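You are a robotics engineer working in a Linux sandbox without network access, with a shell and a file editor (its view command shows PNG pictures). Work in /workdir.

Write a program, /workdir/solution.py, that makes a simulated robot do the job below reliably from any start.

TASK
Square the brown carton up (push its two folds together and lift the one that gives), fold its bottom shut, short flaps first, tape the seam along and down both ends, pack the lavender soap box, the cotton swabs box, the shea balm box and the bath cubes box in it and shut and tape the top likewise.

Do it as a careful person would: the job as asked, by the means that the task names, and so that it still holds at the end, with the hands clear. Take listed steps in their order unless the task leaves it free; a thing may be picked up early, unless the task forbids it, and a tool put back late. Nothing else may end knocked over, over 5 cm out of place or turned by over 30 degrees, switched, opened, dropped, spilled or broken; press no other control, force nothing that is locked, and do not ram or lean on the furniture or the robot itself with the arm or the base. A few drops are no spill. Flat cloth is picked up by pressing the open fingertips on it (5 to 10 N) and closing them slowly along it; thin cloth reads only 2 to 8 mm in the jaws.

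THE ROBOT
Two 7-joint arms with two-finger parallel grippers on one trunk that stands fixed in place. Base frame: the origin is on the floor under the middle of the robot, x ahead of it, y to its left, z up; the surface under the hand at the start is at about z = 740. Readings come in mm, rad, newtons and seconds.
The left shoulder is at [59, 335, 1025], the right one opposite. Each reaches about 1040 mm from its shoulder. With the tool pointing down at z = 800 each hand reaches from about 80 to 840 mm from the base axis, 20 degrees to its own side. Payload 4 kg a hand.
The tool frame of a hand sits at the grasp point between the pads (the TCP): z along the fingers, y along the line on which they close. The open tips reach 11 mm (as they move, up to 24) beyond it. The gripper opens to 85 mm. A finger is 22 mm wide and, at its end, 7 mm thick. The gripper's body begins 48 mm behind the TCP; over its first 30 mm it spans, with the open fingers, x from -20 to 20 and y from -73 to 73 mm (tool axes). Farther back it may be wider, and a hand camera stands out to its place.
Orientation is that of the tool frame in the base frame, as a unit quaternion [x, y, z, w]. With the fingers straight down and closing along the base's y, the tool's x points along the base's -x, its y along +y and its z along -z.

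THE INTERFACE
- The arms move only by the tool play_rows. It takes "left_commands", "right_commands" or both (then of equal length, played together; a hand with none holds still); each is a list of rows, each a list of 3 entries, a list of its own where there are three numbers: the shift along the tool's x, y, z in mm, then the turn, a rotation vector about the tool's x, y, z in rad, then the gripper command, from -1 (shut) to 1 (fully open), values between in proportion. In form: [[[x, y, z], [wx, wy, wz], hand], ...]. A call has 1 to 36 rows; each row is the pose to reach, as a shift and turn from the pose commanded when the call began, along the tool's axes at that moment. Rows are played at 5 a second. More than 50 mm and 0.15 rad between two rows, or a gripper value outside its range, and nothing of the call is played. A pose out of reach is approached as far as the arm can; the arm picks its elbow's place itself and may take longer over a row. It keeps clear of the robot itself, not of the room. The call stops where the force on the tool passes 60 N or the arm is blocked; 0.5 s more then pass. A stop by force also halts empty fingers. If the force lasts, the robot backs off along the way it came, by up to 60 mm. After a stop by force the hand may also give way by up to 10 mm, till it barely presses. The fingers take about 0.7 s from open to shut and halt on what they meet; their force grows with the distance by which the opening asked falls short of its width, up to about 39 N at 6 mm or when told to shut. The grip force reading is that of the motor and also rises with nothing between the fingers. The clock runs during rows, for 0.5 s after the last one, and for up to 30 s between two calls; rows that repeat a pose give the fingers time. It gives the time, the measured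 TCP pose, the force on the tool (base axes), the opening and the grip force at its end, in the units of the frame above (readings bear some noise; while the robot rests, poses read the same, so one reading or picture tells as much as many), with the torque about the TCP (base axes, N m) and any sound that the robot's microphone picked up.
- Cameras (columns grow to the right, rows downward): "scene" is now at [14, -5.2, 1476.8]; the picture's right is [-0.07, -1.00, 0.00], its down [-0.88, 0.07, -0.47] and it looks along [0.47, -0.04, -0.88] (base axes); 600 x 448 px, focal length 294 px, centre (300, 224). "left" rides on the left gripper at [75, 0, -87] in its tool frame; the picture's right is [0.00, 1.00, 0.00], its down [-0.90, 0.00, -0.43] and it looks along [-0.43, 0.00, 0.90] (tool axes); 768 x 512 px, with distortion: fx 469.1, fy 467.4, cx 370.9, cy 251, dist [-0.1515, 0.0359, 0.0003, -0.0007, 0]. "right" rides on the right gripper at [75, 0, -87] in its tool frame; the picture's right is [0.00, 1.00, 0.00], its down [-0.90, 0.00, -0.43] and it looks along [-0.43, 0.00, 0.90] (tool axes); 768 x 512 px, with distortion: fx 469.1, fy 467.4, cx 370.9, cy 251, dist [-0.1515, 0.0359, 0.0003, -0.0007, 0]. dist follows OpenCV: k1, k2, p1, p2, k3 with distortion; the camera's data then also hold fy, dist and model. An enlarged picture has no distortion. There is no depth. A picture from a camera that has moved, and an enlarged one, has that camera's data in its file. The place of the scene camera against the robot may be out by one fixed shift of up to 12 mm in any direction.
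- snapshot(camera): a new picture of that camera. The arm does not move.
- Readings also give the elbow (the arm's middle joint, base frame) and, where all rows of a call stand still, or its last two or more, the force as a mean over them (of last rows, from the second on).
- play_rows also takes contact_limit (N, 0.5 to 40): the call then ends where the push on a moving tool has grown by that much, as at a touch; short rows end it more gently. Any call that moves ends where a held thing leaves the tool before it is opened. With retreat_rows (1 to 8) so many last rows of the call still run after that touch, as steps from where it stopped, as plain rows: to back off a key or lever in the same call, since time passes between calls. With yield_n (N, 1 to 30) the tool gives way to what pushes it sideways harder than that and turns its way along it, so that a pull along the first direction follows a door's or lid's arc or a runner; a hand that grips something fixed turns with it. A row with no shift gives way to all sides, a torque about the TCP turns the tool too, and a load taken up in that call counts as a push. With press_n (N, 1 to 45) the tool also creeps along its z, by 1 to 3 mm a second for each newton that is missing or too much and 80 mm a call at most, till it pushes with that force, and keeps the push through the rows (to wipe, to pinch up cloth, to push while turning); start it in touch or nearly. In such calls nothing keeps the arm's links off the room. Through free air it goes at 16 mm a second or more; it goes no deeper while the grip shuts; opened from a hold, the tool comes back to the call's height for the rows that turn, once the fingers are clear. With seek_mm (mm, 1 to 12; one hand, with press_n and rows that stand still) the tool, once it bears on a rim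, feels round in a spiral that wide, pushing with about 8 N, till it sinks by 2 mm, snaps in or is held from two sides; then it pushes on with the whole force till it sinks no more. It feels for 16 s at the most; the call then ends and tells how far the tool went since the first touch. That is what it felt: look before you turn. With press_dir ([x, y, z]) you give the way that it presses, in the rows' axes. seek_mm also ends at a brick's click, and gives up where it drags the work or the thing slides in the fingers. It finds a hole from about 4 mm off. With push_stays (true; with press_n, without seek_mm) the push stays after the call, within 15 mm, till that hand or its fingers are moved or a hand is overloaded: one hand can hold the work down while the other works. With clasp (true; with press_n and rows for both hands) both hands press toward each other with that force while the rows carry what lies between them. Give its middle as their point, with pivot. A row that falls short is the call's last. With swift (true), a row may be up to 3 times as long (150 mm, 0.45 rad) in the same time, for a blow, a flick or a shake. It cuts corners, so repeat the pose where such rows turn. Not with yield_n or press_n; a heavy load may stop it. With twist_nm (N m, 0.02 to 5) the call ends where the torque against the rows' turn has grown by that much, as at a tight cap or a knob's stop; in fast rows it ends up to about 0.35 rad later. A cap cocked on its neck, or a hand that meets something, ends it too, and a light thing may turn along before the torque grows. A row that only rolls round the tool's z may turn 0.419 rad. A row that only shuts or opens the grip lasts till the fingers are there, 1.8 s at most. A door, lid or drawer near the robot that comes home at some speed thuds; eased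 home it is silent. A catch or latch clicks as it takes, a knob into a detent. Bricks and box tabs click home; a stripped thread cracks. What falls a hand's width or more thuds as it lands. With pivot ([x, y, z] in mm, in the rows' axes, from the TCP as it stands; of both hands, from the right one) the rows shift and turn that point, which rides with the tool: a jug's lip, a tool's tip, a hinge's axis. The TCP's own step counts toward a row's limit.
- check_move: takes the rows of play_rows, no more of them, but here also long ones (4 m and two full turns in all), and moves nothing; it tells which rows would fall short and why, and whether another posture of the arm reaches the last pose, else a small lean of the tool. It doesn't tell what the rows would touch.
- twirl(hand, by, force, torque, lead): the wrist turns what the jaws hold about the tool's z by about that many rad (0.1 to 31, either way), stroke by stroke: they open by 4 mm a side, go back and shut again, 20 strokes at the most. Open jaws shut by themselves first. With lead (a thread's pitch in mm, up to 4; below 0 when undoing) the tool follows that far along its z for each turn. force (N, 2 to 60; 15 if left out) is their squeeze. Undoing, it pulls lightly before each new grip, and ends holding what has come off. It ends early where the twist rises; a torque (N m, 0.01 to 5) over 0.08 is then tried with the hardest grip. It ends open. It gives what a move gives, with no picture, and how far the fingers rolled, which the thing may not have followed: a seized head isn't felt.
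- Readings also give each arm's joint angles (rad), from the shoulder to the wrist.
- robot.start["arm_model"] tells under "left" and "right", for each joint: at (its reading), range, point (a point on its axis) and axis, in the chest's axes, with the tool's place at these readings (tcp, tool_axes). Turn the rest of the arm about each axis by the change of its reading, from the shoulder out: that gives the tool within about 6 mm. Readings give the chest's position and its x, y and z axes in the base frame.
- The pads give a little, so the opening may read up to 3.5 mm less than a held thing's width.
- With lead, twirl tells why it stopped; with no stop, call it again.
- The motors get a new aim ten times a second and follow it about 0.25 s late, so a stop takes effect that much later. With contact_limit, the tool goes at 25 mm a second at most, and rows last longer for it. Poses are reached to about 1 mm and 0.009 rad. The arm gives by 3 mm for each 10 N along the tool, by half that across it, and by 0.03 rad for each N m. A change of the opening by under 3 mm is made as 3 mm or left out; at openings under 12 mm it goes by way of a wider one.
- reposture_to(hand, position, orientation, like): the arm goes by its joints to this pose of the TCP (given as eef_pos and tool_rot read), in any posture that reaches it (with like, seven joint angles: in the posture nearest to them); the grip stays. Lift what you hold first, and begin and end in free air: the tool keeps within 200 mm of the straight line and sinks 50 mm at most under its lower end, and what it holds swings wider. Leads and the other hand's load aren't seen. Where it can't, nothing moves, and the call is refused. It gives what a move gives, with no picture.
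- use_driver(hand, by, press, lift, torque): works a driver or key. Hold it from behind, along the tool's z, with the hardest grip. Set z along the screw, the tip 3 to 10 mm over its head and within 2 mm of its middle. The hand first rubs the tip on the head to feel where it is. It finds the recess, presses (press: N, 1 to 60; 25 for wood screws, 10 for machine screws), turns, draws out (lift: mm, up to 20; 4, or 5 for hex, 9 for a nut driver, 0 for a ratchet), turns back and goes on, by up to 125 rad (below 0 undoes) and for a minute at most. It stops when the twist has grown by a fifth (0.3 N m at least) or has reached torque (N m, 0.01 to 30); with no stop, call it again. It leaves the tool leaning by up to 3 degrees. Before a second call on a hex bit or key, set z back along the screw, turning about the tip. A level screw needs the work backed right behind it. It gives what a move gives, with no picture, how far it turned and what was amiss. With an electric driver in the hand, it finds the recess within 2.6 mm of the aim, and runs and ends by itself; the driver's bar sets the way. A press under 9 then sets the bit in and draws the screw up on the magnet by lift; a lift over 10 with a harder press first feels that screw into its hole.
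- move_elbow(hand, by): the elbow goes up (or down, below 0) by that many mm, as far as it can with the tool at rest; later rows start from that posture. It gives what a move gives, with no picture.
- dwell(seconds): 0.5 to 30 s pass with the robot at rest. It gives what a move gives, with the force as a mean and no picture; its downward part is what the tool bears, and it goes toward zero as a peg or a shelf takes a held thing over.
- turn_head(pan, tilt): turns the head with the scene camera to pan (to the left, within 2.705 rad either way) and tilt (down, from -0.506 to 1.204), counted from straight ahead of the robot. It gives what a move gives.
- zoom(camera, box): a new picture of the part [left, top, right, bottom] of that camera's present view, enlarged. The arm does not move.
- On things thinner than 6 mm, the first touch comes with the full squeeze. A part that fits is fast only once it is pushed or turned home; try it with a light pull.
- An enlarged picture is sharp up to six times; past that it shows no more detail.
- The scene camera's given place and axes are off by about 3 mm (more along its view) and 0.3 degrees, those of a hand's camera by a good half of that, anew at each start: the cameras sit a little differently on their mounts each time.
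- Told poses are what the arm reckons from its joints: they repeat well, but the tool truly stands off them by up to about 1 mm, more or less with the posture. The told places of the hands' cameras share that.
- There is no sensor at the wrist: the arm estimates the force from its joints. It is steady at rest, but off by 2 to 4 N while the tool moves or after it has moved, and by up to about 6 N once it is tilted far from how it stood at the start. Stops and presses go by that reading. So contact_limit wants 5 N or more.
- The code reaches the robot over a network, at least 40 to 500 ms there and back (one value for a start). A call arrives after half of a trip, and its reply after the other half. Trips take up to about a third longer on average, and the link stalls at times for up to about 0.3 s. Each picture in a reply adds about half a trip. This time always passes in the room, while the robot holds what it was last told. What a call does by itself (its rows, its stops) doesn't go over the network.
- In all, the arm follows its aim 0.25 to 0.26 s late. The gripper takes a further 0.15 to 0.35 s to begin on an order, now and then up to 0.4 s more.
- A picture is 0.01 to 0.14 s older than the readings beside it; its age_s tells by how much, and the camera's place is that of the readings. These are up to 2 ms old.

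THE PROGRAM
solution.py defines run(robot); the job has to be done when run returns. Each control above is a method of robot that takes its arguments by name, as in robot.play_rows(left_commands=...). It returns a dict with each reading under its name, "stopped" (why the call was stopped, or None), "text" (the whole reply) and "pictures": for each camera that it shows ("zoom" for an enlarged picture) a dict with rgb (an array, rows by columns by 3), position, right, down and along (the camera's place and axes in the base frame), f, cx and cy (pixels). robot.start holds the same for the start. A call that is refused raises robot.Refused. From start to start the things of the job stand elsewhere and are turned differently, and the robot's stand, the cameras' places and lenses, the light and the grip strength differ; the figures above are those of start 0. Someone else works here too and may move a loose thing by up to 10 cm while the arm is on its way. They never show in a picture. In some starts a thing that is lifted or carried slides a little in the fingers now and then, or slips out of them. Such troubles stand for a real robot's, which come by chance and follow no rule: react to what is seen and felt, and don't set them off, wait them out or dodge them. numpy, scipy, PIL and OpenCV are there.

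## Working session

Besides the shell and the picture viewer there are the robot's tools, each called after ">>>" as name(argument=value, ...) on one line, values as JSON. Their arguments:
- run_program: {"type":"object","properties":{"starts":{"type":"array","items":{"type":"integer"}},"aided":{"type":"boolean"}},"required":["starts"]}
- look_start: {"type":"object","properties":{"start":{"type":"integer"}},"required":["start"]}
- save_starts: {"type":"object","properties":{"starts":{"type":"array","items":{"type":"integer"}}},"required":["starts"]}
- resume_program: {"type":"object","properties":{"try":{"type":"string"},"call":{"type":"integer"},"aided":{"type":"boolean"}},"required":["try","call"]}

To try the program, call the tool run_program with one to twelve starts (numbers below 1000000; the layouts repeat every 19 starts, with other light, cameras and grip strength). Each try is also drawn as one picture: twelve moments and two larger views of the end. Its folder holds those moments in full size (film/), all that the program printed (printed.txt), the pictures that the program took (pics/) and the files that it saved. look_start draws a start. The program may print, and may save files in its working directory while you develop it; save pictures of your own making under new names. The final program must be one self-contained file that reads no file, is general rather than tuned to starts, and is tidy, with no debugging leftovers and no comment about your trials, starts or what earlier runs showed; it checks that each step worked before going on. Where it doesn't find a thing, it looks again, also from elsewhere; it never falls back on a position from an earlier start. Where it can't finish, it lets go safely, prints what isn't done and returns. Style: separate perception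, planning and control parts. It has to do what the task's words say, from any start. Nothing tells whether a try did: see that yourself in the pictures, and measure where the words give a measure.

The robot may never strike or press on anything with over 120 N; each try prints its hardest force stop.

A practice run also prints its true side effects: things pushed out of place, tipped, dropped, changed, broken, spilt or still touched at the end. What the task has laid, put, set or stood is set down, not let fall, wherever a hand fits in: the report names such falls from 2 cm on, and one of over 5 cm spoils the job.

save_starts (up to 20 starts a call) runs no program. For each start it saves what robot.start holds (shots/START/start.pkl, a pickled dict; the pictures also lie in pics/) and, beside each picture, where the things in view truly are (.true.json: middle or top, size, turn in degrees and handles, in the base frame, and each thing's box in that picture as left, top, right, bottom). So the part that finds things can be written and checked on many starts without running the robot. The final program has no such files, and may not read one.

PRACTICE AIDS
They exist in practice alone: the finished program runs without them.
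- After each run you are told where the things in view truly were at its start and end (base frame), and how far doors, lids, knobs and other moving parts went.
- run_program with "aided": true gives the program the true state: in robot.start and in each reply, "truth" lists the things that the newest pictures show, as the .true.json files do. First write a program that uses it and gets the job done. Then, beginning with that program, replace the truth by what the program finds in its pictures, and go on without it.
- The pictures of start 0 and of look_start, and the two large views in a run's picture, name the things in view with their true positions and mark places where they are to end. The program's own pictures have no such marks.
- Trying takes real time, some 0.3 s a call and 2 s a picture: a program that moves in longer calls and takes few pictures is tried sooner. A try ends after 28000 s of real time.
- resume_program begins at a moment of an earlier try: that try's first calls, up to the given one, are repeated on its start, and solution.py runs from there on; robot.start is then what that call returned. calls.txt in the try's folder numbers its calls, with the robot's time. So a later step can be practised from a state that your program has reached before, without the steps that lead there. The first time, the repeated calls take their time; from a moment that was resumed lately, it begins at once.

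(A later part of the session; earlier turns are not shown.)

```bash
cd /workdir; cat dev/s/2_plan.py
```

```text
# ======================================================================================
# Planning: hand poses for each manoeuvre, and where on the table to do them
# ======================================================================================

FOLD_GAP = 68.0             # the fingers' spread on the flat carton and on its end walls
CLASP_HALF = 108.0          # a clasp aims this far from the middle, so that it squeezes gently
CLASP_TILT, TURN_TILT = 50.0, 12.0
HOLD_SIDE = 33.0            # the hand on the short flaps leaves this room for the first long flap
START_LEAN, FIRST_LEAN, TOP_LEAN, END_LEAN, CUT_LEAN = 10.0, 15.0, 20.0, 54.0, 34.0
START_DEPTH, END_DEPTH, CUT_DEPTH = 60.0, 74.0, 56.0
WALL_ROLL = OUT_LONG + ROLLER_RADIUS            # the roller's middle as it touches an end wall

# Places of the roller's middle as (along the seam, above the top, lean of the gun).
APPROACH = ((-72, 82, FIRST_LEAN), (-80, 42, FIRST_LEAN), (-OUT_LONG, 27, FIRST_LEAN),
            (-WALL_ROLL - 6, 18, FIRST_LEAN), (-WALL_ROLL - 13, 0, FIRST_LEAN), (-WALL_ROLL - 13, -START_DEPTH, START_LEAN))
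STRIP = ((-WALL_ROLL, -START_DEPTH, START_LEAN), (-HALF_LONG, 12, FIRST_LEAN), (HALF_LONG, 12, TOP_LEAN),
         (WALL_ROLL, 0, END_LEAN), (WALL_ROLL, -END_DEPTH, END_LEAN), (WALL_ROLL + 20, -CUT_DEPTH, CUT_LEAN))
STACK_OFFSET, GRIP_DEPTH = 49.0, 18.0
CARRY_HEIGHT = TABLE + RIM_UPRIGHT + FLAP + 65      # of the TCP with a box in the hand

# The carton's section about the clasped point as (away from the robot, up), before each quarter turn.
QUARTER_TURNS = {
    "tube": ((-FLAT_HALF, FLAT_HALF), (-OUT_SHORT, OUT_SHORT)),
    "inverted": ((-OUT_SHORT, OUT_SHORT), (-FLAT_HALF, WALL / 2 + BOARD)),
    "lying": ((-FLAT_HALF + 12, WALL / 2 + BOARD + 12), (-OUT_SHORT, OUT_SHORT)),
}


def slide_poses(flat, height):
    """Both hands on top of the flat carton."""
    return (Pose.touching(flat.at(FLAT_LEFT + 40, 0, height), axes(-Z, flat.u), 0.0),
            Pose.touching(flat.at(FLAT_RIGHT - 40, 0, height), axes(-Z, flat.u), 0.0))


def left_fold_pose(flat, tilt, push):
    """The left fingers against the fold that stays on the table."""
    spot = flat.at(FLAT_LEFT + push, 0, 0.6 + 2 * PAD_HALF * sin(tilt) + 4 * ramp(tilt, 10, 30))
    return Pose.touching(spot, leaning(-flat.u, tilt, -flat.u), FOLD_GAP, x=-PAD_HALF)


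def right_fold_pose(flat, angle, push=0.0, press=0.0, hooked=False):
    """The right fingers on the fold that rises, with the end walls at this angle to the table.

    The near finger keeps to the wall; on the way up the far one swings over the top to press on it.
    """
    u, w = flat.u, flat.w
    dip, swing = (1.0, 1.0) if hooked else (ramp(angle, 45, 62), ramp(angle, 60, 82))
    closing = cos(13 * dip) * (u * sin(55 * swing) - w * cos(55 * swing)) - sin(13 * dip) * Z
    fingers = unit(-Z + closing * closing[2])
    side = np.cross(closing, fingers)
    R = axes(fingers, side * np.sign(side @ (u + w)))
    short = 2 * HALF_SHORT
    height = short * sin(angle) - 4 * ramp(angle, 10, 30) - press
    along = HALF_LONG + short * cos(angle) + BOARD * sin(angle)
    if angle > 80:
        along -= max(0.0, BOARD + short * sin(angle) - height) * cos(angle) / sin(angle)
    spot = flat.at(along - push, -FOLD_GAP / 2, height) - FOLD_GAP / 2 * closing
    return Pose.touching(spot, R, FOLD_GAP, x=-PAD_HALF)


def clasp_poses(middle, u, half, tilt, pitch=0.0):
    """Both hands against the end walls, leaning out by tilt and toward the robot by pitch."""
    up = cos(pitch) * Z - sin(pitch) * np.cross(Z, u)
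    poses = []
    for out in (-u, u):
        R = axes(-sin(tilt) * out - cos(tilt) * up, -cos(tilt) * out + sin(tilt) * up)
        poses.append(Pose.touching(middle + half * out, R, FOLD_GAP, x=PAD_HALF))
    return tuple(poses)


def clasp_middle(carton, shape):
    """The place under the point about which the carton is tipped."""
    return carton.shifted(HALF_SHORT * cos(shape.wall) * (shape.stand == "tube"), -12.0 * (shape.stand == "lying"))


def clasp_height(section, turned):
    """How high the clasped point is while the carton, turned by this angle, just touches the table."""
    return max(a * sin(turned) - b * cos(turned) for a, b in itertools.product(*section))


def pinch_pose(carton, rim, gap):
    """A hand astride the far long flap."""
    return Pose(carton.at(0, HALF_SHORT + BOARD / 2, rim + FLAP - 18), axes(-Z, -carton.u), gap)


def flap_point(hinge, out, angle, radius):
    """A point on the outer face of a flap that is folded in by this angle."""
    return hinge + radius * (cos(angle) * Z - sin(angle) * out) + BOARD * (cos(angle) * out + sin(angle) * Z)


def short_flap_poses(carton, rim, left_angle, right_angle, back=0.0):
    """The shut left hand behind its short flap, and the open right hand astride the other one."""
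    u, height, tilt = carton.u, rim - SHORT_DROP, 20 + 25 * ramp(left_angle, 10, 45)
    hinge = carton.at(-HALF_LONG - back, HOLD_SIDE - 9, height)
    radius, edge = (56.0, -PAD_HALF) if left_angle <= 90 - tilt else (56.0 - 2 * PAD_HALF, PAD_HALF)
    R = spin(u, 12) @ leaning(-u, tilt, -u)
    left = Pose.touching(flap_point(hinge, -u, left_angle, radius), R, 0.0, x=edge)
    hinge = carton.at(HALF_LONG + back, HOLD_SIDE, height)
    spot = flap_point(hinge, u, right_angle, 62.0 + 5.5 * ramp(right_angle, 60, 90))
    right = Pose.touching(spot - FULL_GAP / 2 * u, axes(-Z, carton.w), FULL_GAP)
    return left, right


def long_flap_pose(carton, rim, side, angle, press=0.0, lead=0.0):
    """The fingertips on the top edge of the long flap on this side; lead takes them toward its hinge.

    The camera is toward the far side for both hands, so the left hand leans more as it nears the right one.
    """
    out = side * carton.w
    tilt = 35.0 if side > 0 else 28 + 20 * ramp(angle, 0, 40)
    hinge, R = carton.at(0, side * HALF_SHORT, rim), leaning(out, tilt, carton.w)
    if angle <= 90 - tilt:
        spot, edge = flap_point(hinge, out, angle, FLAP), -lead
    else:
        spot, edge = flap_point(hinge, out, angle, FLAP - PAD_HALF - lead), PAD_HALF
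    return Pose.touching(spot - press * Z, R, FULL_GAP / 2, x=side * edge)


def seam_hold_pose(carton, rim, press):
    """The left hand astride the seam, near the end that is taped last."""
    R = leaning(carton.u, 8, carton.u)
    return Pose.touching(carton.at(62, 0, rim + BOARD - press), R, 72.0, x=PAD_HALF)


def side_hold_pose(carton, rim, press):
    """The left hand on the near long flap, out of the gun's way."""
    R = leaning(-carton.w, 43, carton.w)
    return Pose.touching(carton.at(0, -58, rim + BOARD - press), R, 72.0, x=-PAD_HALF)


@dataclass(frozen=True, eq=False)
class GunHold:
    """How the right hand holds the gun: the TCP and the tool's axes in the gun's frame."""
    p: np.ndarray
    R: np.ndarray

    @staticmethod
    def tilted(tilt):
        return GunHold(GUN_GRIP, leaning(-X, tilt, X))

    @property
    def tilt(self):
        return float(np.degrees(np.arcsin(self.R[0, 2])))

    def hand(self, origin, frame, gap=0.0):
        """The hand's pose for the gun at this origin with these axes."""
        return Pose(origin + frame @ self.p, frame @ self.R, gap)

    def gun(self, pose):
        """The gun's origin and axes for the hand at this pose."""
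        frame = pose.R @ self.R.T
        return pose.p - frame @ self.p, frame

    def lying(self, gun, gap):
        return self.hand(gun.at(0, 0, GUN_PLANE), gun.frame, gap)

    def rolling(self, carton, rim, along, above, lean):
        """The roller's middle in the seam's plane, with the gun leaning from upright toward the last end."""
        frame = axes(carton.w, -cos(lean) * Z - sin(lean) * carton.u)
        return self.hand(carton.at(along, 0, rim + BOARD + above) - frame @ GUN_ROLLER, frame)

    def balls(self, pose):
        """The gun's bulk as (middle, radius), for the hand at this pose."""
        origin, frame = self.gun(pose)
        return [(origin + frame @ GUN_BUTT, 20), (origin + frame @ GUN_HUB, ROLL_RADIUS + 3)]

    def start_balls(self, carton, rim):
        """Where the gun is while the left hand holds the seam."""
        return [ball for where in (APPROACH[0], APPROACH[-1], (-78, 6, FIRST_LEAN))
                for ball in self.balls(self.rolling(carton, rim, *where))]

    def secure(self):
        """Whether the handle is still well between the pads, at a tilt that the arm can work with."""
        along, _, up = self.p - GUN_GRIP
        return -25 < along < 14 and up < 12 and -11 < self.tilt < 48

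    def roller(self, pose):
        origin, frame = self.gun(pose)
        return origin + frame @ GUN_ROLLER


def stack_pose(carton, end, base, size):
    """The left hand with a box at rest in this end of the carton, on a base of this height."""
    spot = carton.at(end * (STACK_OFFSET - 6), 0, FLOOR + base + size[2] - GRIP_DEPTH)
    return Pose.touching(spot, axes(-Z, -end * carton.u), size[0])


def box_pose(box, flip):
    """The open left hand astride a box; flip chooses the camera's side."""
    spot = box.place.at(0, flip * 6, box.base + box.size[2] - GRIP_DEPTH)
    return Pose.touching(spot, axes(-Z, flip * box.place.w), box.size[0]).opened(min(FULL_GAP, box.size[0] + 22))


def outline(u0, u1, w0, w1, step=25.0):
    """Points round a rectangle, as (u, w)."""
    us, ws = (np.linspace(a, b, 2 + int((b - a) / step)) for a, b in ((u0, u1), (w0, w1)))
    return np.array([(u, w) for u in us for w in (w0, w1)] + [(u, w) for u in (u0, u1) for w in ws])


class SitePlanner:
    """Chooses places where the carton fits and both arms have room. Margins are in rad, or mm / 150."""

    SWIVELS = np.arange(0.0, 91.0, 10.0)
    CHEST_FRONT, CHEST_TOP = 170.0, 897.0

    def __init__(self, models, table):
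        self.models, self.table = models, table
        self.sites = np.array([(x, y, 0.0) for x in range(320, 600, 10) for y in range(-340, -30, 10)])

    def margins(self, hand, pose, sites, load=(), avoid=()):
        """The margin of a pose that is shifted to each site, for each swivel of the elbow.

        The balls of `load` ride with the hand; the forearm keeps off those of `avoid`.
        """
        arm = self.models[hand]
        p, (side, _, along) = pose.p + sites, pose.R.T
        wrists = p - arm.hand * along
        elbows = arm.elbows(wrists, self.SWIVELS)
        span = np.linalg.norm(wrists - arm.shoulder, axis=1)
        bend = (span ** 2 - arm.upper ** 2 - arm.fore ** 2) / (2 * arm.upper * arm.fore)
        elbow_joint = np.arccos(np.clip(bend, -1, 1))
        wrist_joint = np.arccos(np.clip((wrists[:, None] - elbows) @ along / arm.fore, -1, 1))
        joints = np.minimum(arm.high[3] - elbow_joint + 0.1, elbow_joint - 0.25 - np.maximum(0, bend - 1))
        joints = np.minimum(joints[:, None], np.minimum(arm.high[5] - wrist_joint, wrist_joint - 0.15))
        room = elbows[..., 2] - (TABLE + 200)
        balls = [(p, 25), (p - 60 * along, 60), (p - 97 * along + 80 * side, 22), (p - 130 * along, 42)]
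        balls += [(point + sites, radius) for point, radius in load]
        for point, radius in balls:
            room = np.minimum(room, line_distance(point[:, None], arm.shoulder, elbows) - ARM_RADIUS - radius)
        for point, radius in avoid:
            room = np.minimum(room, line_distance((point + sites)[:, None], elbows, wrists[:, None]) - ARM_RADIUS - radius)
        for point, radius in balls + [(p - 220 * along, 42), (wrists, ARM_RADIUS)]:
            chest = np.hypot(np.maximum(0, point[:, 0] - self.CHEST_FRONT), np.maximum(0, point[:, 2] - self.CHEST_TOP))
            post = line_distance(point, arm.shoulder, arm.shoulder - 130 * Z) - 50
            free = np.minimum(np.minimum(chest, post), self.table.leaflet_distance(point) - 10)
            room = np.minimum(room, free[:, None] - radius)
        return np.minimum(joints, room / 150)

    def floor_margin(self, yaw, points, sites, spare):
        """The margin of an outline to the things on the table; negative where it has less than `spare`."""
        spots = sites[:, None, :2] + points @ Place(0, 0, yaw).frame[:2, :2].T
        return (self.table.clearance(spots).min(1) - spare) / 60

    def edge_margin(self, yaw, sites):
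        """How well the middle of each wall stands inside the table's edge."""
        walls = np.array([(-OUT_LONG, 0), (OUT_LONG, 0), (0, -OUT_SHORT), (0, OUT_SHORT)])
        return (self.table.inside(sites[:, None, :2] + walls @ Place(0, 0, yaw).frame[:2, :2].T).min(1) - 10) / 120

    def turning_site(self, near, flat):
        """Where to tip the carton over, and the hands' pitch at the start; if flat, it is also opened there."""
        footprint = [outline(-185, 185, -FLAT_HALF, FLAT_HALF)]
        if flat:
            footprint = [outline(-OUT_LONG, FLAT_RIGHT, -FLAT_HALF, FLAT_HALF),
                         outline(FLAT_LEFT - 34, FLAT_RIGHT + 32, -45, 45)]
        best = (-np.inf,)
        for yaw, pitch in itertools.product((-102, -96, -90, -84, -78), (40, 30, 20)):
            origin = Place(0, 0, yaw)
            score = np.minimum(self.floor_margin(yaw, np.vstack(footprint), self.sites, 2),
                               self.edge_margin(yaw, self.sites))
            poses = [clasp_poses(origin.at(0, 0, height), origin.u, half, CLASP_TILT, pitch - turned)
                     for height, turned in ((OUT_SHORT, 0), (FLAT_HALF, 0), (FLAT_HALF, 90), (70, 90))
                     for half in (CLASP_HALF, 135)]
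            if flat:
                poses += [(left_fold_pose(origin, 30, 0), right_fold_pose(origin, angle)) for angle in (2, 96, 140)]
            for pair in poses:
                for hand, pose in zip(HANDS, pair):
                    score = np.minimum(score, self.margins(hand, pose, self.sites).max(1))
            away = np.hypot(self.sites[:, 0] - near.x, self.sites[:, 1] - near.y)
            score = np.minimum(score, 0.3) - away / 6000 - abs(yaw + 90) / 600 + pitch / 1500
            i = score.argmax()
            best = max(best, (score[i], *self.sites[i, :2], yaw, pitch))
        if best[0] < -0.1:
            raise Trouble("there is no room on the table to turn the carton over")
        return Place(*best[1:4]), best[4]

    def gun_hold(self, gun):
        """The most tilted hold, up to 25 degrees, in which the right arm reaches the gun."""
        for tilt in (25, 20, 15, 10, 5):
            hold = GunHold.tilted(tilt)
            if self.margins("right", hold.lying(gun, 0), np.zeros((1, 3))).max() > 0.13:
                return hold
        return GunHold.tilted(0)

    def viewing_pose(self, carton, rim):
        """The left hand with its camera looking down on the open carton from its left."""
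        return Pose(carton.at(0, 0, rim + FLAP + 80) + 150 * Y, leaning(Y, 15, Y), FULL_GAP)

    def end_viewing_pose(self, hand, carton, rim):
        """A hand with its camera on the end wall on its side."""
        out = -self.models[hand].side * carton.u
        options = []
        for turn, across, tilt in itertools.product((0, 30, -30, 60, -60), (0, -40, 40), (10, 0)):
            side = spin(Z, turn) @ out
            R = leaning(side, tilt, side)
            pose = Pose(carton.at(0, across, rim + 170) + (OUT_LONG + 100) * out - R @ HAND_CAMERA, R, FULL_GAP)
            margin = min(self.margins(hand, pose, np.zeros((1, 3))).max(), 0.35)
            options.append((margin - abs(turn) / 600 - abs(across) / 800 + tilt / 500, pose))
        return max(options, key=lambda option: option[0])[1]

    def gun_rest(self, gun, hold):
        """The hand's pose for laying the gun down; where that tilt is out of reach, the table turns it in the fingers."""
        rest = hold.lying(gun, 0)
        while rest.R[:, 2] @ gun.u > 0.05 and self.margins("right", rest, np.zeros((1, 3))).max() < 0.1:
            rest = replace(rest, R=spin(gun.w, 3) @ rest.R)
        return rest

    def taping_margin(self, origin, hold, sites, rim):
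        """The margin of both arms along the whole strip, each with its elbow at its best place."""
        right = [hold.rolling(origin, rim, *where) for where in APPROACH + STRIP]
        right = [self.margins("right", pose, sites, load=hold.balls(pose)) for pose in right]
        left = [self.margins("left", seam_hold_pose(origin, rim, press), sites, avoid=hold.start_balls(origin, rim))
                for press in (0, -65)]
        return np.minimum(np.min(left, 0).max(1), np.min(right, 0).max(1))

    def taping_site(self, hold, rim):
        """Where to shut and tape the carton, and to pack it if it stands upright."""
        best = (-np.inf,)
        for yaw in range(-170, -124, 5):
            origin = Place(0, 0, yaw)
            score = np.minimum(self.floor_margin(yaw, outline(-OUT_LONG, OUT_LONG, -OUT_SHORT, OUT_SHORT), self.sites, 8),
                               self.edge_margin(yaw, self.sites))
            sites = self.sites[score > -0.1]
            score = np.minimum(score[score > -0.1], self.taping_margin(origin, hold, sites, rim))
            poses = [(hand, pose.moved(lift * Z)) for angle, lift in ((0, 40), (45, 0), (90, 0))
                     for hand, pose in zip(HANDS, short_flap_poses(origin, rim, angle, angle, back=lift / 2))]
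            poses += [(hand, long_flap_pose(origin, rim, side, angle).moved(lift * Z))
                      for hand, side in zip(HANDS, (-1, 1)) for angle, lift in ((0, 30), (90, 0))]
            poses += [("left", side_hold_pose(origin, rim, 0))]
            if rim == RIM_UPRIGHT:
                poses += [("left", stack_pose(origin, end, 185, (50, 80, 40))) for end in (-1, 1)]
            for hand, pose in poses:
                score = np.minimum(score, self.margins(hand, pose, sites).max(1))
            if len(sites):
                i = score.argmax()
                best = max(best, (score[i], *sites[i, :2], yaw))
        if best[0] < -0.05:
            raise Trouble("there is no room on the table to tape the carton")
        return Place(*best[1:])

    def slide_path(self, start, goal):
        """Places by which the flat carton gets to the goal with the most room."""
        points = outline(FLAT_LEFT, FLAT_RIGHT, -FLAT_HALF, FLAT_HALF)
        middle = (FLAT_LEFT + FLAT_RIGHT) / 2
        a, b = start.shifted(middle), goal.shifted(middle)
        best = None
        for turned, dx, dy in itertools.product((0.5, 0.15, 0.85), (0, -25, -50), (0, -25, 25)):
            half = a.toward(b, 0.5)
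            via = Place(half.x + dx, half.y + dy, a.toward(b, turned).yaw)
            path = [p.toward(q, f).shifted(-middle) for p, q in ((a, via), (via, b)) for f in (0.25, 0.5, 0.75, 1)]
            room = [self.table.clearance(p.at()[:2] + points @ p.frame[:2, :2].T).min() for p in path]
            score = np.minimum(room, 25).sum() + 4 * min(min(room), 15) - np.hypot(dx, dy) / 10
            if best is None or score > best[0]:
                best = (score, path)
        return best[1]
```

```bash
cd /workdir; cat dev/s/4_job.py
```

```text
# ======================================================================================
# The job
# ======================================================================================

class Job:
    """The steps in their order. Each looks before it touches, and looks again to see that it worked.

    A step that raises Trouble can be begun anew once the hands have let go.
    """

    ASIDE = {"left": np.array([430.0, 210.0, 1035.0]), "right": np.array([430.0, -520.0, 1035.0])}
    ATTEMPTS = 5

    def __init__(self, robot):
        models = {hand: ArmModel(robot.start, hand) for hand in HANDS}
        self.arms = Arms(robot, models)
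        self.sight = Sight(robot, self.arms)
        self.planner = SitePlanner(models, self.sight.table)
        self.carton = self.shape = self.site = self.pitch = None
        self.gun = self.gun_home = self.hold = self.box_home = None
        self.stacks = {-1: 0.0, 1: 0.0}
        self.attempt = 0

    def steps(self):
        return [
            ("look the table over", self.survey),
            ("square the carton up", self.square_up),
            ("stand it bottom up", lambda: self.quarter_turn(TUBE, INVERTED)),
            ("place it for taping", self.bring_to_taping),
            ("fold the bottom shut", self.fold_shut),
            ("tape the bottom", self.tape),
            ("put the tape gun back", self.put_gun_back),
            ("place the carton for turning", self.carry_shut),
            ("lay it on its side", lambda: self.quarter_turn(INVERTED.shut(), LYING)),
            ("stand it upright", lambda: self.quarter_turn(LYING, UPRIGHT)),
            ("place it for packing", self.bring_to_taping),
            *[(f"pack the {name}", partial(self.pack, name)) for name in GOODS],
            ("fold the top shut", self.fold_shut),
            ("tape the top", self.tape),
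            ("put the tape gun back", self.put_gun_back),
        ]

    def do(self, step):
        for self.attempt in range(self.ATTEMPTS):
            try:
                return step()
            except Trouble as trouble:
                last = trouble
                self.let_go()
        raise last

    def let_go(self):
        """Put down what the hands hold and take them aside, as far as each part of that works."""
        for part in (self.withdraw_gun, partial(self.withdraw, "left"), partial(self.withdraw, "right"),
                     self.return_box, self.return_gun, partial(self.aside, left=-Y, right=X)):
            with suppress(Trouble):
                part()

    def withdraw(self, hand):
        arms = self.arms
        if hand not in arms.held:
            if 2 < arms.opening(hand) - arms.told[hand].gap:
                arms.grip(hand, min(FULL_GAP, arms.opening(hand) + 12))
            pose = arms.measured(hand).opened(arms.told[hand].gap)
            back = pose.moved(-30 * pose.R[:, 2])
            arms.move(**{hand: [back, back.level(max(back.p[2], self.ASIDE[hand][2]))]}, step=15)

    def aside(self, left=None, right=None):
        """Take the hands out of the view of the carton, each with its camera toward the given side."""
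        goals = {hand: Pose(self.ASIDE[hand], axes(-Z, camera), FOLD_GAP)
                 for hand, camera in zip(HANDS, (left, right)) if camera is not None and hand not in self.arms.held}
        if goals:
            self.arms.swing(**goals)
        for hand in goals:
            self.arms.unwind(hand)

    def look(self, *shapes):
        """Find the carton, which has one of these shapes or else the one it had."""
        self.carton, self.shape = self.sight.carton(self.carton, shapes or [self.shape])
        return self.carton

    def confirm(self):
        if self.sight.carton_moved(self.carton, self.shape):
            raise Trouble("the carton was moved")

    def survey(self):
        arms = self.arms
        arms.move(**{hand: [arms.told[hand].level(max(1045, arms.told[hand].p[2])),
                            replace(arms.told[hand], p=self.ASIDE[hand])] for hand in HANDS})
        for hand in HANDS:
            arms.reposture(hand, Pose(self.ASIDE[hand], axes(-Z, X), FULL_GAP))
        self.carton, self.gun = self.sight.survey(self.attempt)
        self.shape = FLAT

    # ---- squaring up

    def slide_flat(self):
        """Draw the flat carton to where there is room to open it and tip it over."""
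        arms = self.arms
        arms.swing(*slide_poses(self.carton, 190))
        flat = self.carton = self.sight.align(self.carton, FLAT, HANDS)
        self.sight.map_table(flat, FLAT)
        self.site, self.pitch = self.planner.turning_site(flat, flat=True)
        path = [slide_poses(place, 4) for place in [flat] + self.planner.slide_path(flat, self.site)]
        arms.prepare(*zip(*path))
        arms.move(*slide_poses(flat, 45))
        self.confirm()
        arms.move(*path[0], step=8, rest=2)
        arms.move(*zip(*path), step=10, turn=0.05, rest=2)
        arms.move(*[[pose, pose.moved(90 * Z)] for pose in slide_poses(self.site, 30)], step=20)
        self.carton = self.site
        if not self.look(FLAT).near(self.site, 20, 6):
            raise Trouble("the flat carton did not come along")

    def lift_fold(self, push, lower):
        """Push the folds together and lift the right one. Where the carton stays flat, lay it down again."""
        arms, flat, first = self.arms, self.carton, self.shape.wall

        def poses(angle, push):
            return (left_fold_pose(flat, 7 + 15 * ramp(angle, 50, 75) + 8 * ramp(angle, 85, 92), push),
                    right_fold_pose(flat, angle, push, lower * ramp(angle, 30, 10)))

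        def follow(*angles):
            angles = [angle for angle in angles if angle >= first] or [first]
            arms.move(*zip(*[poses(angle, push * ramp(angle, 42, 12)) for angle in angles]), step=4, turn=0.06, rest=2)

        start = poses(first, -10)
        arms.swing(*[pose.moved((110 + 150 * sin(first)) * Z) for pose in start])
        arms.prepare([start[0], left_fold_pose(flat, 30, 0), left_fold_pose(flat, 10, -120).moved(170 * Z)],
                     [right_fold_pose(flat, angle) for angle in (first, 45, 70, 96, 120, 144) if angle >= first])
        arms.move(*[[pose.moved(60 * Z), pose.moved(20 * Z)] for pose in start])
        arms.move(*start, step=8)
        follow(2, 2, *range(3, 13))
        follow(*range(15, 46, 3))
        if (arms.give("right") - arms.give("left")) @ flat.u > 17:
            follow(*range(42, 2, -4), 2)
            arms.move(*start, step=4)
            raise Trouble("the carton does not open")
        follow(*range(50, 90, 5), 88, 92, 96)

    def fold_past_square(self):
        """Fold the walls well past square, so that they spring back to about square."""
        arms, flat = self.arms, self.carton
        arms.move(right=right_fold_pose(flat, 97, press=11), step=2, rest=2)
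        left = arms.told["left"]
        arms.move(left=[left.moved(10 * Z - 12 * flat.u), left.moved(70 * Z - 50 * flat.u),
                        left_fold_pose(flat, 10, -120).moved(170 * Z)])
        arms.move(right=[right_fold_pose(flat, angle, press=11 - 5 * ramp(angle, 105, 120))
                         for angle in np.linspace(97, 144, 12)], step=8, rest=2)
        arms.move(right=[right_fold_pose(flat, angle, press=6 - 10 * ramp(angle, 110, 90), hooked=True)
                         for angle in np.linspace(144, 85, 24)], step=8, rest=2)
        right = arms.told["right"]
        arms.move(right=[right.moved(30 * flat.u + 15 * Z), right.moved(100 * flat.u + 70 * Z)], step=15)

    def square_up(self):
        if self.attempt:
            self.look(FLAT, *HALF_OPEN, TUBE)
        if self.shape == FLAT and not (self.site and self.carton.near(self.site, 20, 6)):
            self.slide_flat()
        self.lift_fold(*((19, 0), (23, 2), (23, -2))[self.attempt % 3])
        self.fold_past_square()
        self.aside(left=-Y, right=Y)
        self.look(TUBE, *HALF_OPEN, FLAT)
        if self.shape.wall < 72:
            raise Trouble("the carton does not stay square")

    # ---- moving and turning the carton

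    def clasp(self, poses, path):
        """Close both hands on the end walls and follow the path; poses(half) has them that far from the middle."""
        arms = self.arms
        arms.move(*poses(OUT_LONG + 22), step=30)
        arms.move(*poses(OUT_LONG + 4), step=10)
        arms.move(*poses(CLASP_HALF), step=3, rest=2)
        if (arms.give("right") - arms.give("left")) @ self.carton.u < 2:
            raise Trouble("the carton is not between the hands")
        arms.move(*zip(*path), step=10, turn=0.06, rest=2)

    def quarter_turn(self, before, after):
        """Tip the carton a quarter turn away from the robot, between both hands."""
        arms, section = self.arms, QUARTER_TURNS[before.stand]
        if self.attempt:
            self.look(before, after)
            if self.shape.stand == after.stand:
                return

        def poses(place, turned, half, lift=0.0):
            middle = place.at(0, 0, clasp_height(section, turned) + lift)
            return clasp_poses(middle, place.u, half, CLASP_TILT, self.pitch - turned)

        start = clasp_middle(self.carton, self.shape)
        arms.swing(*poses(start, 0, OUT_LONG + 45, 90))
        path = [poses(start.toward(self.site, turned / 90), turned, CLASP_HALF, 10) for turned in range(0, 91, 6)]
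        arms.prepare(*zip(*path))
        self.confirm()
        self.clasp(lambda half: poses(start, 0, half), path)
        arms.move(*poses(self.site, 90, CLASP_HALF, 1), step=3, rest=2)
        arms.move(*poses(self.site, 90, OUT_LONG + 8, 1), step=4)
        arms.move(*zip(poses(self.site, 90, OUT_LONG + 25, 8), poses(self.site, 60, OUT_LONG + 70, 110)))
        self.carton = self.site
        if after != LYING:
            self.aside(left=X, right=Y)
        self.look(after, before)
        if self.shape.stand != after.stand:
            raise Trouble("the carton did not tip over")

    def carry_shut(self):
        """Take the carton with its taped bottom up to where it can be tipped over, between both hands."""
        arms, start = self.arms, self.look()
        self.sight.map_table(start, self.shape)
        self.site, self.pitch = self.planner.turning_site(start, flat=False)

        def poses(place, half, lift=0.0):
            return clasp_poses(place.at(0, 0, RIM_INVERTED - 28 + lift), place.u, half, TURN_TILT)

        arms.swing(*poses(start, OUT_LONG + 25, 90))
        self.confirm()
        self.clasp(lambda half: poses(start, half),
                   [poses(start.toward(self.site, share), CLASP_HALF, 7) for share in np.linspace(0, 1, 13)])
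        arms.move(*poses(self.site, CLASP_HALF, 0), step=3, rest=2)
        arms.move(*poses(self.site, OUT_LONG + 8), step=4)
        arms.move(*poses(self.site, OUT_LONG + 60, 40))
        self.carton = self.site
        if not self.look().near(self.site, 25, 8):
            raise Trouble("the carton did not come along")

    def bring_to_taping(self):
        """Take the open carton by its far long flap to where it is shut and taped."""
        arms, rim = self.arms, self.shape.rim
        start = self.look() if self.attempt else self.carton
        self.sight.map_table(start, self.shape)
        goal = self.planner.taping_site(self.planner.gun_hold(self.gun), rim)
        above = pinch_pose(start, rim, 40).moved(70 * Z)
        arms.swing(right=above.level(max(above.p[2], self.ASIDE["right"][2])))
        arms.move(right=above)
        self.confirm()
        arms.move(right=pinch_pose(start, rim, 40), step=15)
        arms.take("right", 0, BOARD)
        arms.move(right=[pinch_pose(start.toward(goal, share), rim + 1, 0) for share in np.linspace(0, 1, 16)],
                  step=12, turn=0.08, rest=2)
        arms.release("right", 40)
        arms.lift(right=70 * Z)
        self.carton = goal
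        arms.move(right=arms.told["right"].level(self.ASIDE["right"][2]))
        arms.swing(left=self.planner.viewing_pose(goal, rim), right=Pose(self.ASIDE["right"], axes(-Z, goal.w), FOLD_GAP))
        self.carton = self.sight.align(goal, self.shape, ["left"])
        self.aside(left=X)
        if not self.carton.near(goal, 20, 6):
            raise Trouble("the carton did not come along")

    # ---- the flaps

    def fold_short_flaps(self):
        """Ends with the open right hand holding both short flaps down."""
        arms, carton, rim = self.arms, self.carton, self.shape.rim
        start = short_flap_poses(carton, rim, 0, 0, back=18)
        arms.swing(*[pose.moved(lift * Z) for pose, lift in zip(start, (50, 60))])
        self.confirm()
        arms.move(*start, step=20)
        path = [short_flap_poses(carton, rim, min(95, angle + 15 * ramp(angle, 25, 55)), angle)
                for angle in range(0, 96, 5)]
        arms.move(*zip(*path), step=7, rest=2)
        above = start[0].moved(40 * Z).opened(FULL_GAP / 2)
        arms.move(left=[arms.told["left"].moved(12 * Z - 25 * carton.u), above, above.moved(-110 * carton.w)], step=25)

    def fold_long_flap(self, hand, first, lead):
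        arms, carton, rim, side = self.arms, self.carton, self.shape.rim, -1 if hand == "left" else 1
        above = long_flap_pose(carton, rim, side, first, press=-15)
        path = [long_flap_pose(carton, rim, side, angle, 4 * ramp(angle, 80, 50), lead * ramp(angle, 55, 85))
                for angle in np.linspace(first, 91, 16)]
        arms.swing(**{hand: above.moved(20 * Z + 30 * side * carton.w)})
        arms.prepare(**{hand: path})
        arms.move(**{hand: above}, step=20)
        arms.move(**{hand: path[0]}, step=4, rest=2)
        arms.move(**{hand: path}, step=6, rest=2)

    def fold_shut(self):
        arms, shapes = self.arms, self.shape.folding_stages()
        carton, rim = self.look(*(shapes if self.attempt else shapes[:1])), self.shape.rim
        near, far = self.shape.flaps[:2]
        if max(near, far) < 20:
            self.fold_short_flaps()
        self.fold_long_flap("left", near, lead=20)
        arms.lift(right=110 * Z * (max(near, far) < 20), step=20)
        self.fold_long_flap("right", far, lead=10)
        arms.move(*[[long_flap_pose(carton, rim, side, angle, lead=20 * ramp(angle, 30, 80))
                     for angle in np.linspace(90, 25, 12)] for side in (-1, 1)], step=8)
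        arms.lift(left=50 * Z - 40 * carton.w, right=50 * Z + 40 * carton.w)
        self.aside(left=-Y, right=X)
        self.look(*shapes[::-1])
        if min(self.shape.flaps[:2]) < 25:
            raise Trouble("the long flaps are not folded in")

    # ---- the tape gun

    def take_gun(self):
        arms = self.arms
        self.gun = self.sight.find_gun(self.gun, self.carton, self.shape)
        for height in (150, 150, 60, 60, 60):
            aimed = self.gun
            arms.swing(right=self.planner.gun_hold(aimed).lying(aimed, 50).moved(height * Z))
            self.gun = self.sight.lying_gun(aimed)
            if height < 100 and self.gun.near(aimed, 10, 5):
                break
        self.gun_home = self.gun_home or self.gun
        self.hold = self.planner.gun_hold(self.gun)
        grasp = self.hold.lying(self.gun, 50)
        arms.move(right=grasp.moved(45 * Z))
        if arms.move(right=grasp, step=5, contact_limit=10):
            raise Trouble("something is in the way of the tape gun's handle")
        arms.take("right", 0, HANDLE_WIDTH)
        arms.lift(right=200 * Z, step=20)
        self.check_hold()

    def check_hold(self):
        """See how the gun sits in the fingers by now."""
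        self.hold = self.sight.held_gun(self.hold)
        if not self.hold.secure():
            raise Trouble("the tape gun has slid too far in the fingers")

    def withdraw_gun(self):
        """Raise the gun from the carton before the other hand lets the flaps go."""
        if "right" in self.arms.held and self.hold:
            arms, carton, pose = self.arms, self.carton, self.arms.told["right"]
            along, across, height = carton.frame.T @ (self.hold.roller(pose) - carton.at(0, 0, self.shape.rim))
            if abs(across) < OUT_SHORT and abs(along) < WALL_ROLL + 40 and height < 80:
                pose = pose.moved(18 * np.sign(along) * (height < 5) * carton.u)
                arms.move(right=[pose, pose.moved((80 - height) * Z)], step=12)

    def return_gun(self):
        if "right" in self.arms.held and self.hold:
            arms = self.arms
            with suppress(Trouble):
                self.hold = self.sight.held_gun(self.hold)
            rest = self.planner.gun_rest(self.gun_home, self.hold)
            arms.carry("right", rest.moved(190 * Z))
            self.gun = self.gun_home
            arms.move(right=rest.moved(45 * Z), step=30)
            arms.move(right=rest, step=5, rest=2)
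            arms.release("right", 50)
            arms.lift(right=150 * Z)
        self.hold = None

    def put_gun_back(self):
        if self.attempt and not self.sight.find_gun(self.gun, self.carton, self.shape).near(self.gun_home, 25, 12):
            self.take_gun()
        self.return_gun()
        self.aside(right=Y)
        self.gun = self.sight.find_gun(self.gun, self.carton, self.shape)
        if not self.gun.near(self.gun_home, 25, 12):
            raise Trouble("the tape gun is not back in its place")
        self.gun_home = None

    # ---- the tape

    def roller(self, along, above, lean):
        return self.hold.rolling(self.carton, self.shape.rim, along, above, lean)

    def press_roller(self, end, above, lean, force):
        """Press the roller on this end wall with the force. Returns where along the seam the hand then aims."""
        arms, along, normal = self.arms, end * (WALL_ROLL - 6), end * self.carton.u
        free = arms.torque("right")
        for _ in range(4):
            arms.move(right=self.roller(along, above, lean), step=4, rest=3)
            lever = np.cross(self.hold.roller(arms.told["right"]) - arms.told["right"].p, normal) / 1000
            missing = force - (arms.torque("right") - free) @ lever / (lever @ lever)
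            if abs(missing) < 1.2:
                break
            along -= end * float(np.clip(missing * (0.6 + 30 * lever @ lever), -4, 4))
        if missing > force / 2:
            raise Trouble("the roller does not find the end wall")
        return along

    def start_strip(self):
        """With the left hand holding both flaps shut, run the tape up the first end wall and onto the seam."""
        arms, carton, rim = self.arms, self.carton, self.shape.rim
        hover = self.roller(*APPROACH[0])
        arms.swing(left=seam_hold_pose(carton, rim, -65).moved(-110 * carton.w))
        arms.prepare(left=[seam_hold_pose(carton, rim, press) for press in (-65, 15)] + [side_hold_pose(carton, rim, 15)],
                     avoid=self.hold.start_balls(carton, rim))
        arms.carry("right", hover)
        arms.prepare(right=[self.roller(*where) for where in APPROACH + STRIP])
        self.confirm()
        self.check_hold()
        arms.move(left=[seam_hold_pose(carton, rim, press) for press in (-65, -45)], step=30)
        arms.move(left=seam_hold_pose(carton, rim, 15), step=6, rest=2)
        arms.move(right=[self.roller(*where) for where in APPROACH], step=25, turn=0.1, rest=3)
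        self.check_hold()
        arms.move(right=self.roller(*APPROACH[-1]), step=10, rest=3)
        arms.sounds.clear()
        along = self.press_roller(-1, -START_DEPTH, START_LEAN, 5.0)
        arms.move(right=[self.roller(along, 0, START_LEAN), self.roller(along + 3, 6, START_LEAN),
                         self.roller(-HALF_LONG, 7, FIRST_LEAN), self.roller(-78, 6, FIRST_LEAN)], step=5, rest=2)
        if not arms.heard("rip"):
            raise Trouble("the tape does not stick")

    def finish_strip(self):
        """With the left hand out of the way, run the tape along the seam and down the last end wall, and cut it."""
        arms, carton, rim = self.arms, self.carton, self.shape.rim
        arms.move(left=seam_hold_pose(carton, rim, -10), step=8)
        arms.move(left=seam_hold_pose(carton, rim, -40).moved(-30 * carton.w))
        arms.swing(left=side_hold_pose(carton, rim, -30))
        arms.move(left=side_hold_pose(carton, rim, 15), step=6, rest=2)
        arms.move(right=self.roller(HALF_LONG - 4, 6, TOP_LEAN), step=8)
        arms.move(right=[self.roller(OUT_LONG + 4, 6, TOP_LEAN), self.roller(WALL_ROLL + 5, 2, TOP_LEAN + 4)], step=4)
        arms.move(right=self.roller(WALL_ROLL + 5, -6, END_LEAN), turn=0.08, rest=3)
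        along = self.press_roller(1, -6, END_LEAN, 6.0)
        arms.move(right=[self.roller(along, -depth, END_LEAN) for depth in (END_DEPTH, END_DEPTH, CUT_DEPTH)], step=6)
        arms.sounds.clear()
        for lean in np.arange(46, CUT_LEAN - 1, -4):
            if not arms.heard("snap"):
                arms.move(right=self.roller(along, -CUT_DEPTH, lean), step=6, rest=2)
        arms.move(right=self.roller(WALL_ROLL + 22, 10 - CUT_DEPTH, 42), step=6)
        arms.move(right=self.roller(WALL_ROLL + 22, 50, 42), step=20)
        arms.move(left=side_hold_pose(carton, rim, -12), step=8)
        arms.lift(left=70 * Z - 30 * carton.w)

    def check_tape(self):
        """Look at the seam and at both end walls."""
        arms, rim = self.arms, self.shape.rim
        self.aside(left=-Y)
        self.look(self.shape.shut(), self.shape.folded())
        if min(self.shape.flaps[:2]) < 80:
            raise Trouble("the flaps are not taped shut")
        arms.swing(*[self.planner.end_viewing_pose(hand, self.carton, rim) for hand in HANDS])
        missing = self.sight.untaped(self.carton, rim)
        self.aside(left=-Y, right=Y)
        if missing:
            raise Trouble(f"there is too little tape on {missing}")

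    def tape(self):
        self.take_gun()
        self.look(self.shape.folded(), self.shape.shut())
        self.start_strip()
        self.finish_strip()
        self.return_gun()
        self.aside(right=Y)
        self.check_tape()

    # ---- the goods

    def take_box(self, box):
        arms = self.arms
        flip = max((-1, 1), key=lambda side: side * box.place.w @ (X - Y))
        for height in (150, 60, 60, 60):
            aimed = box
            arms.swing(left=box_pose(box, flip).moved(height * Z))
            box = self.sight.box(aimed)
            if height < 100 and box.place.near(aimed.place, 8, 6):
                break
        grasp = box_pose(box, flip)
        arms.move(left=grasp.moved(30 * Z))
        if arms.move(left=grasp, step=5, contact_limit=7):
            raise Trouble(f"something is in the way of the {box.name}")
        arms.take("left", box.size[0] - 3, box.size[0])
        self.box_home = arms.told["left"]
        return box

    def set_down(self, rest, slack):
        """Lower the box till it bears, and open the fingers. It has to bear within slack of its rest."""
        arms = self.arms
        for _ in range(2):
            arms.move(left=rest.moved(-2 * Z), step=5, rest=1, contact_limit=6)
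            if arms.measured("left").p[2] < rest.p[2] + slack:
                arms.release("left", rest.gap + 12)
                self.box_home = None
                return
        raise Trouble("the box does not get down to its place")

    def return_box(self):
        if "left" in self.arms.held:
            arms, home = self.arms, self.box_home
            arms.move(left=arms.told["left"].level(CARRY_HEIGHT), step=15)
            arms.swing(left=home.level(CARRY_HEIGHT))
            arms.move(left=home.moved(30 * Z), step=25)
            self.set_down(home, 30)
            arms.lift(left=150 * Z)

    def pack(self, name):
        arms = self.arms
        self.look(UPRIGHT)
        box = self.sight.find_box(name, self.carton)
        if not box.within(self.carton):
            box = self.take_box(box)
            end = min(self.stacks, key=self.stacks.get)
            rest = stack_pose(self.carton, end, self.stacks[end], box.size).opened(arms.told["left"].gap)
            arms.move(left=arms.told["left"].level(CARRY_HEIGHT), step=30)
            self.confirm()
            arms.swing(left=rest.level(CARRY_HEIGHT))
            self.set_down(rest, 14)
            arms.move(left=arms.told["left"].level(CARRY_HEIGHT), step=20)
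            box = self.sight.box(Box(name, self.carton.shifted(end * STACK_OFFSET, turn=90), box.size, FLOOR + self.stacks[end]))
            self.aside(left=X)
        if not box.within(self.carton):
            raise Trouble(f"the {name} is not in the carton")
        end = 1 if (box.place.at() - self.carton.at()) @ self.carton.u > 0 else -1
        self.stacks[end] = max(self.stacks[end], box.base + box.size[2] - FLOOR)


def run(robot):
    job = Job(robot)
    steps = job.steps()
    for number, (_, step) in enumerate(steps):
        try:
            job.do(step)
        except Trouble as trouble:
            print(f"Stopped: {trouble}. Not done: {', '.join(name for name, _ in steps[number:])}.")
            return
    print("The carton is packed, shut and taped.")
```

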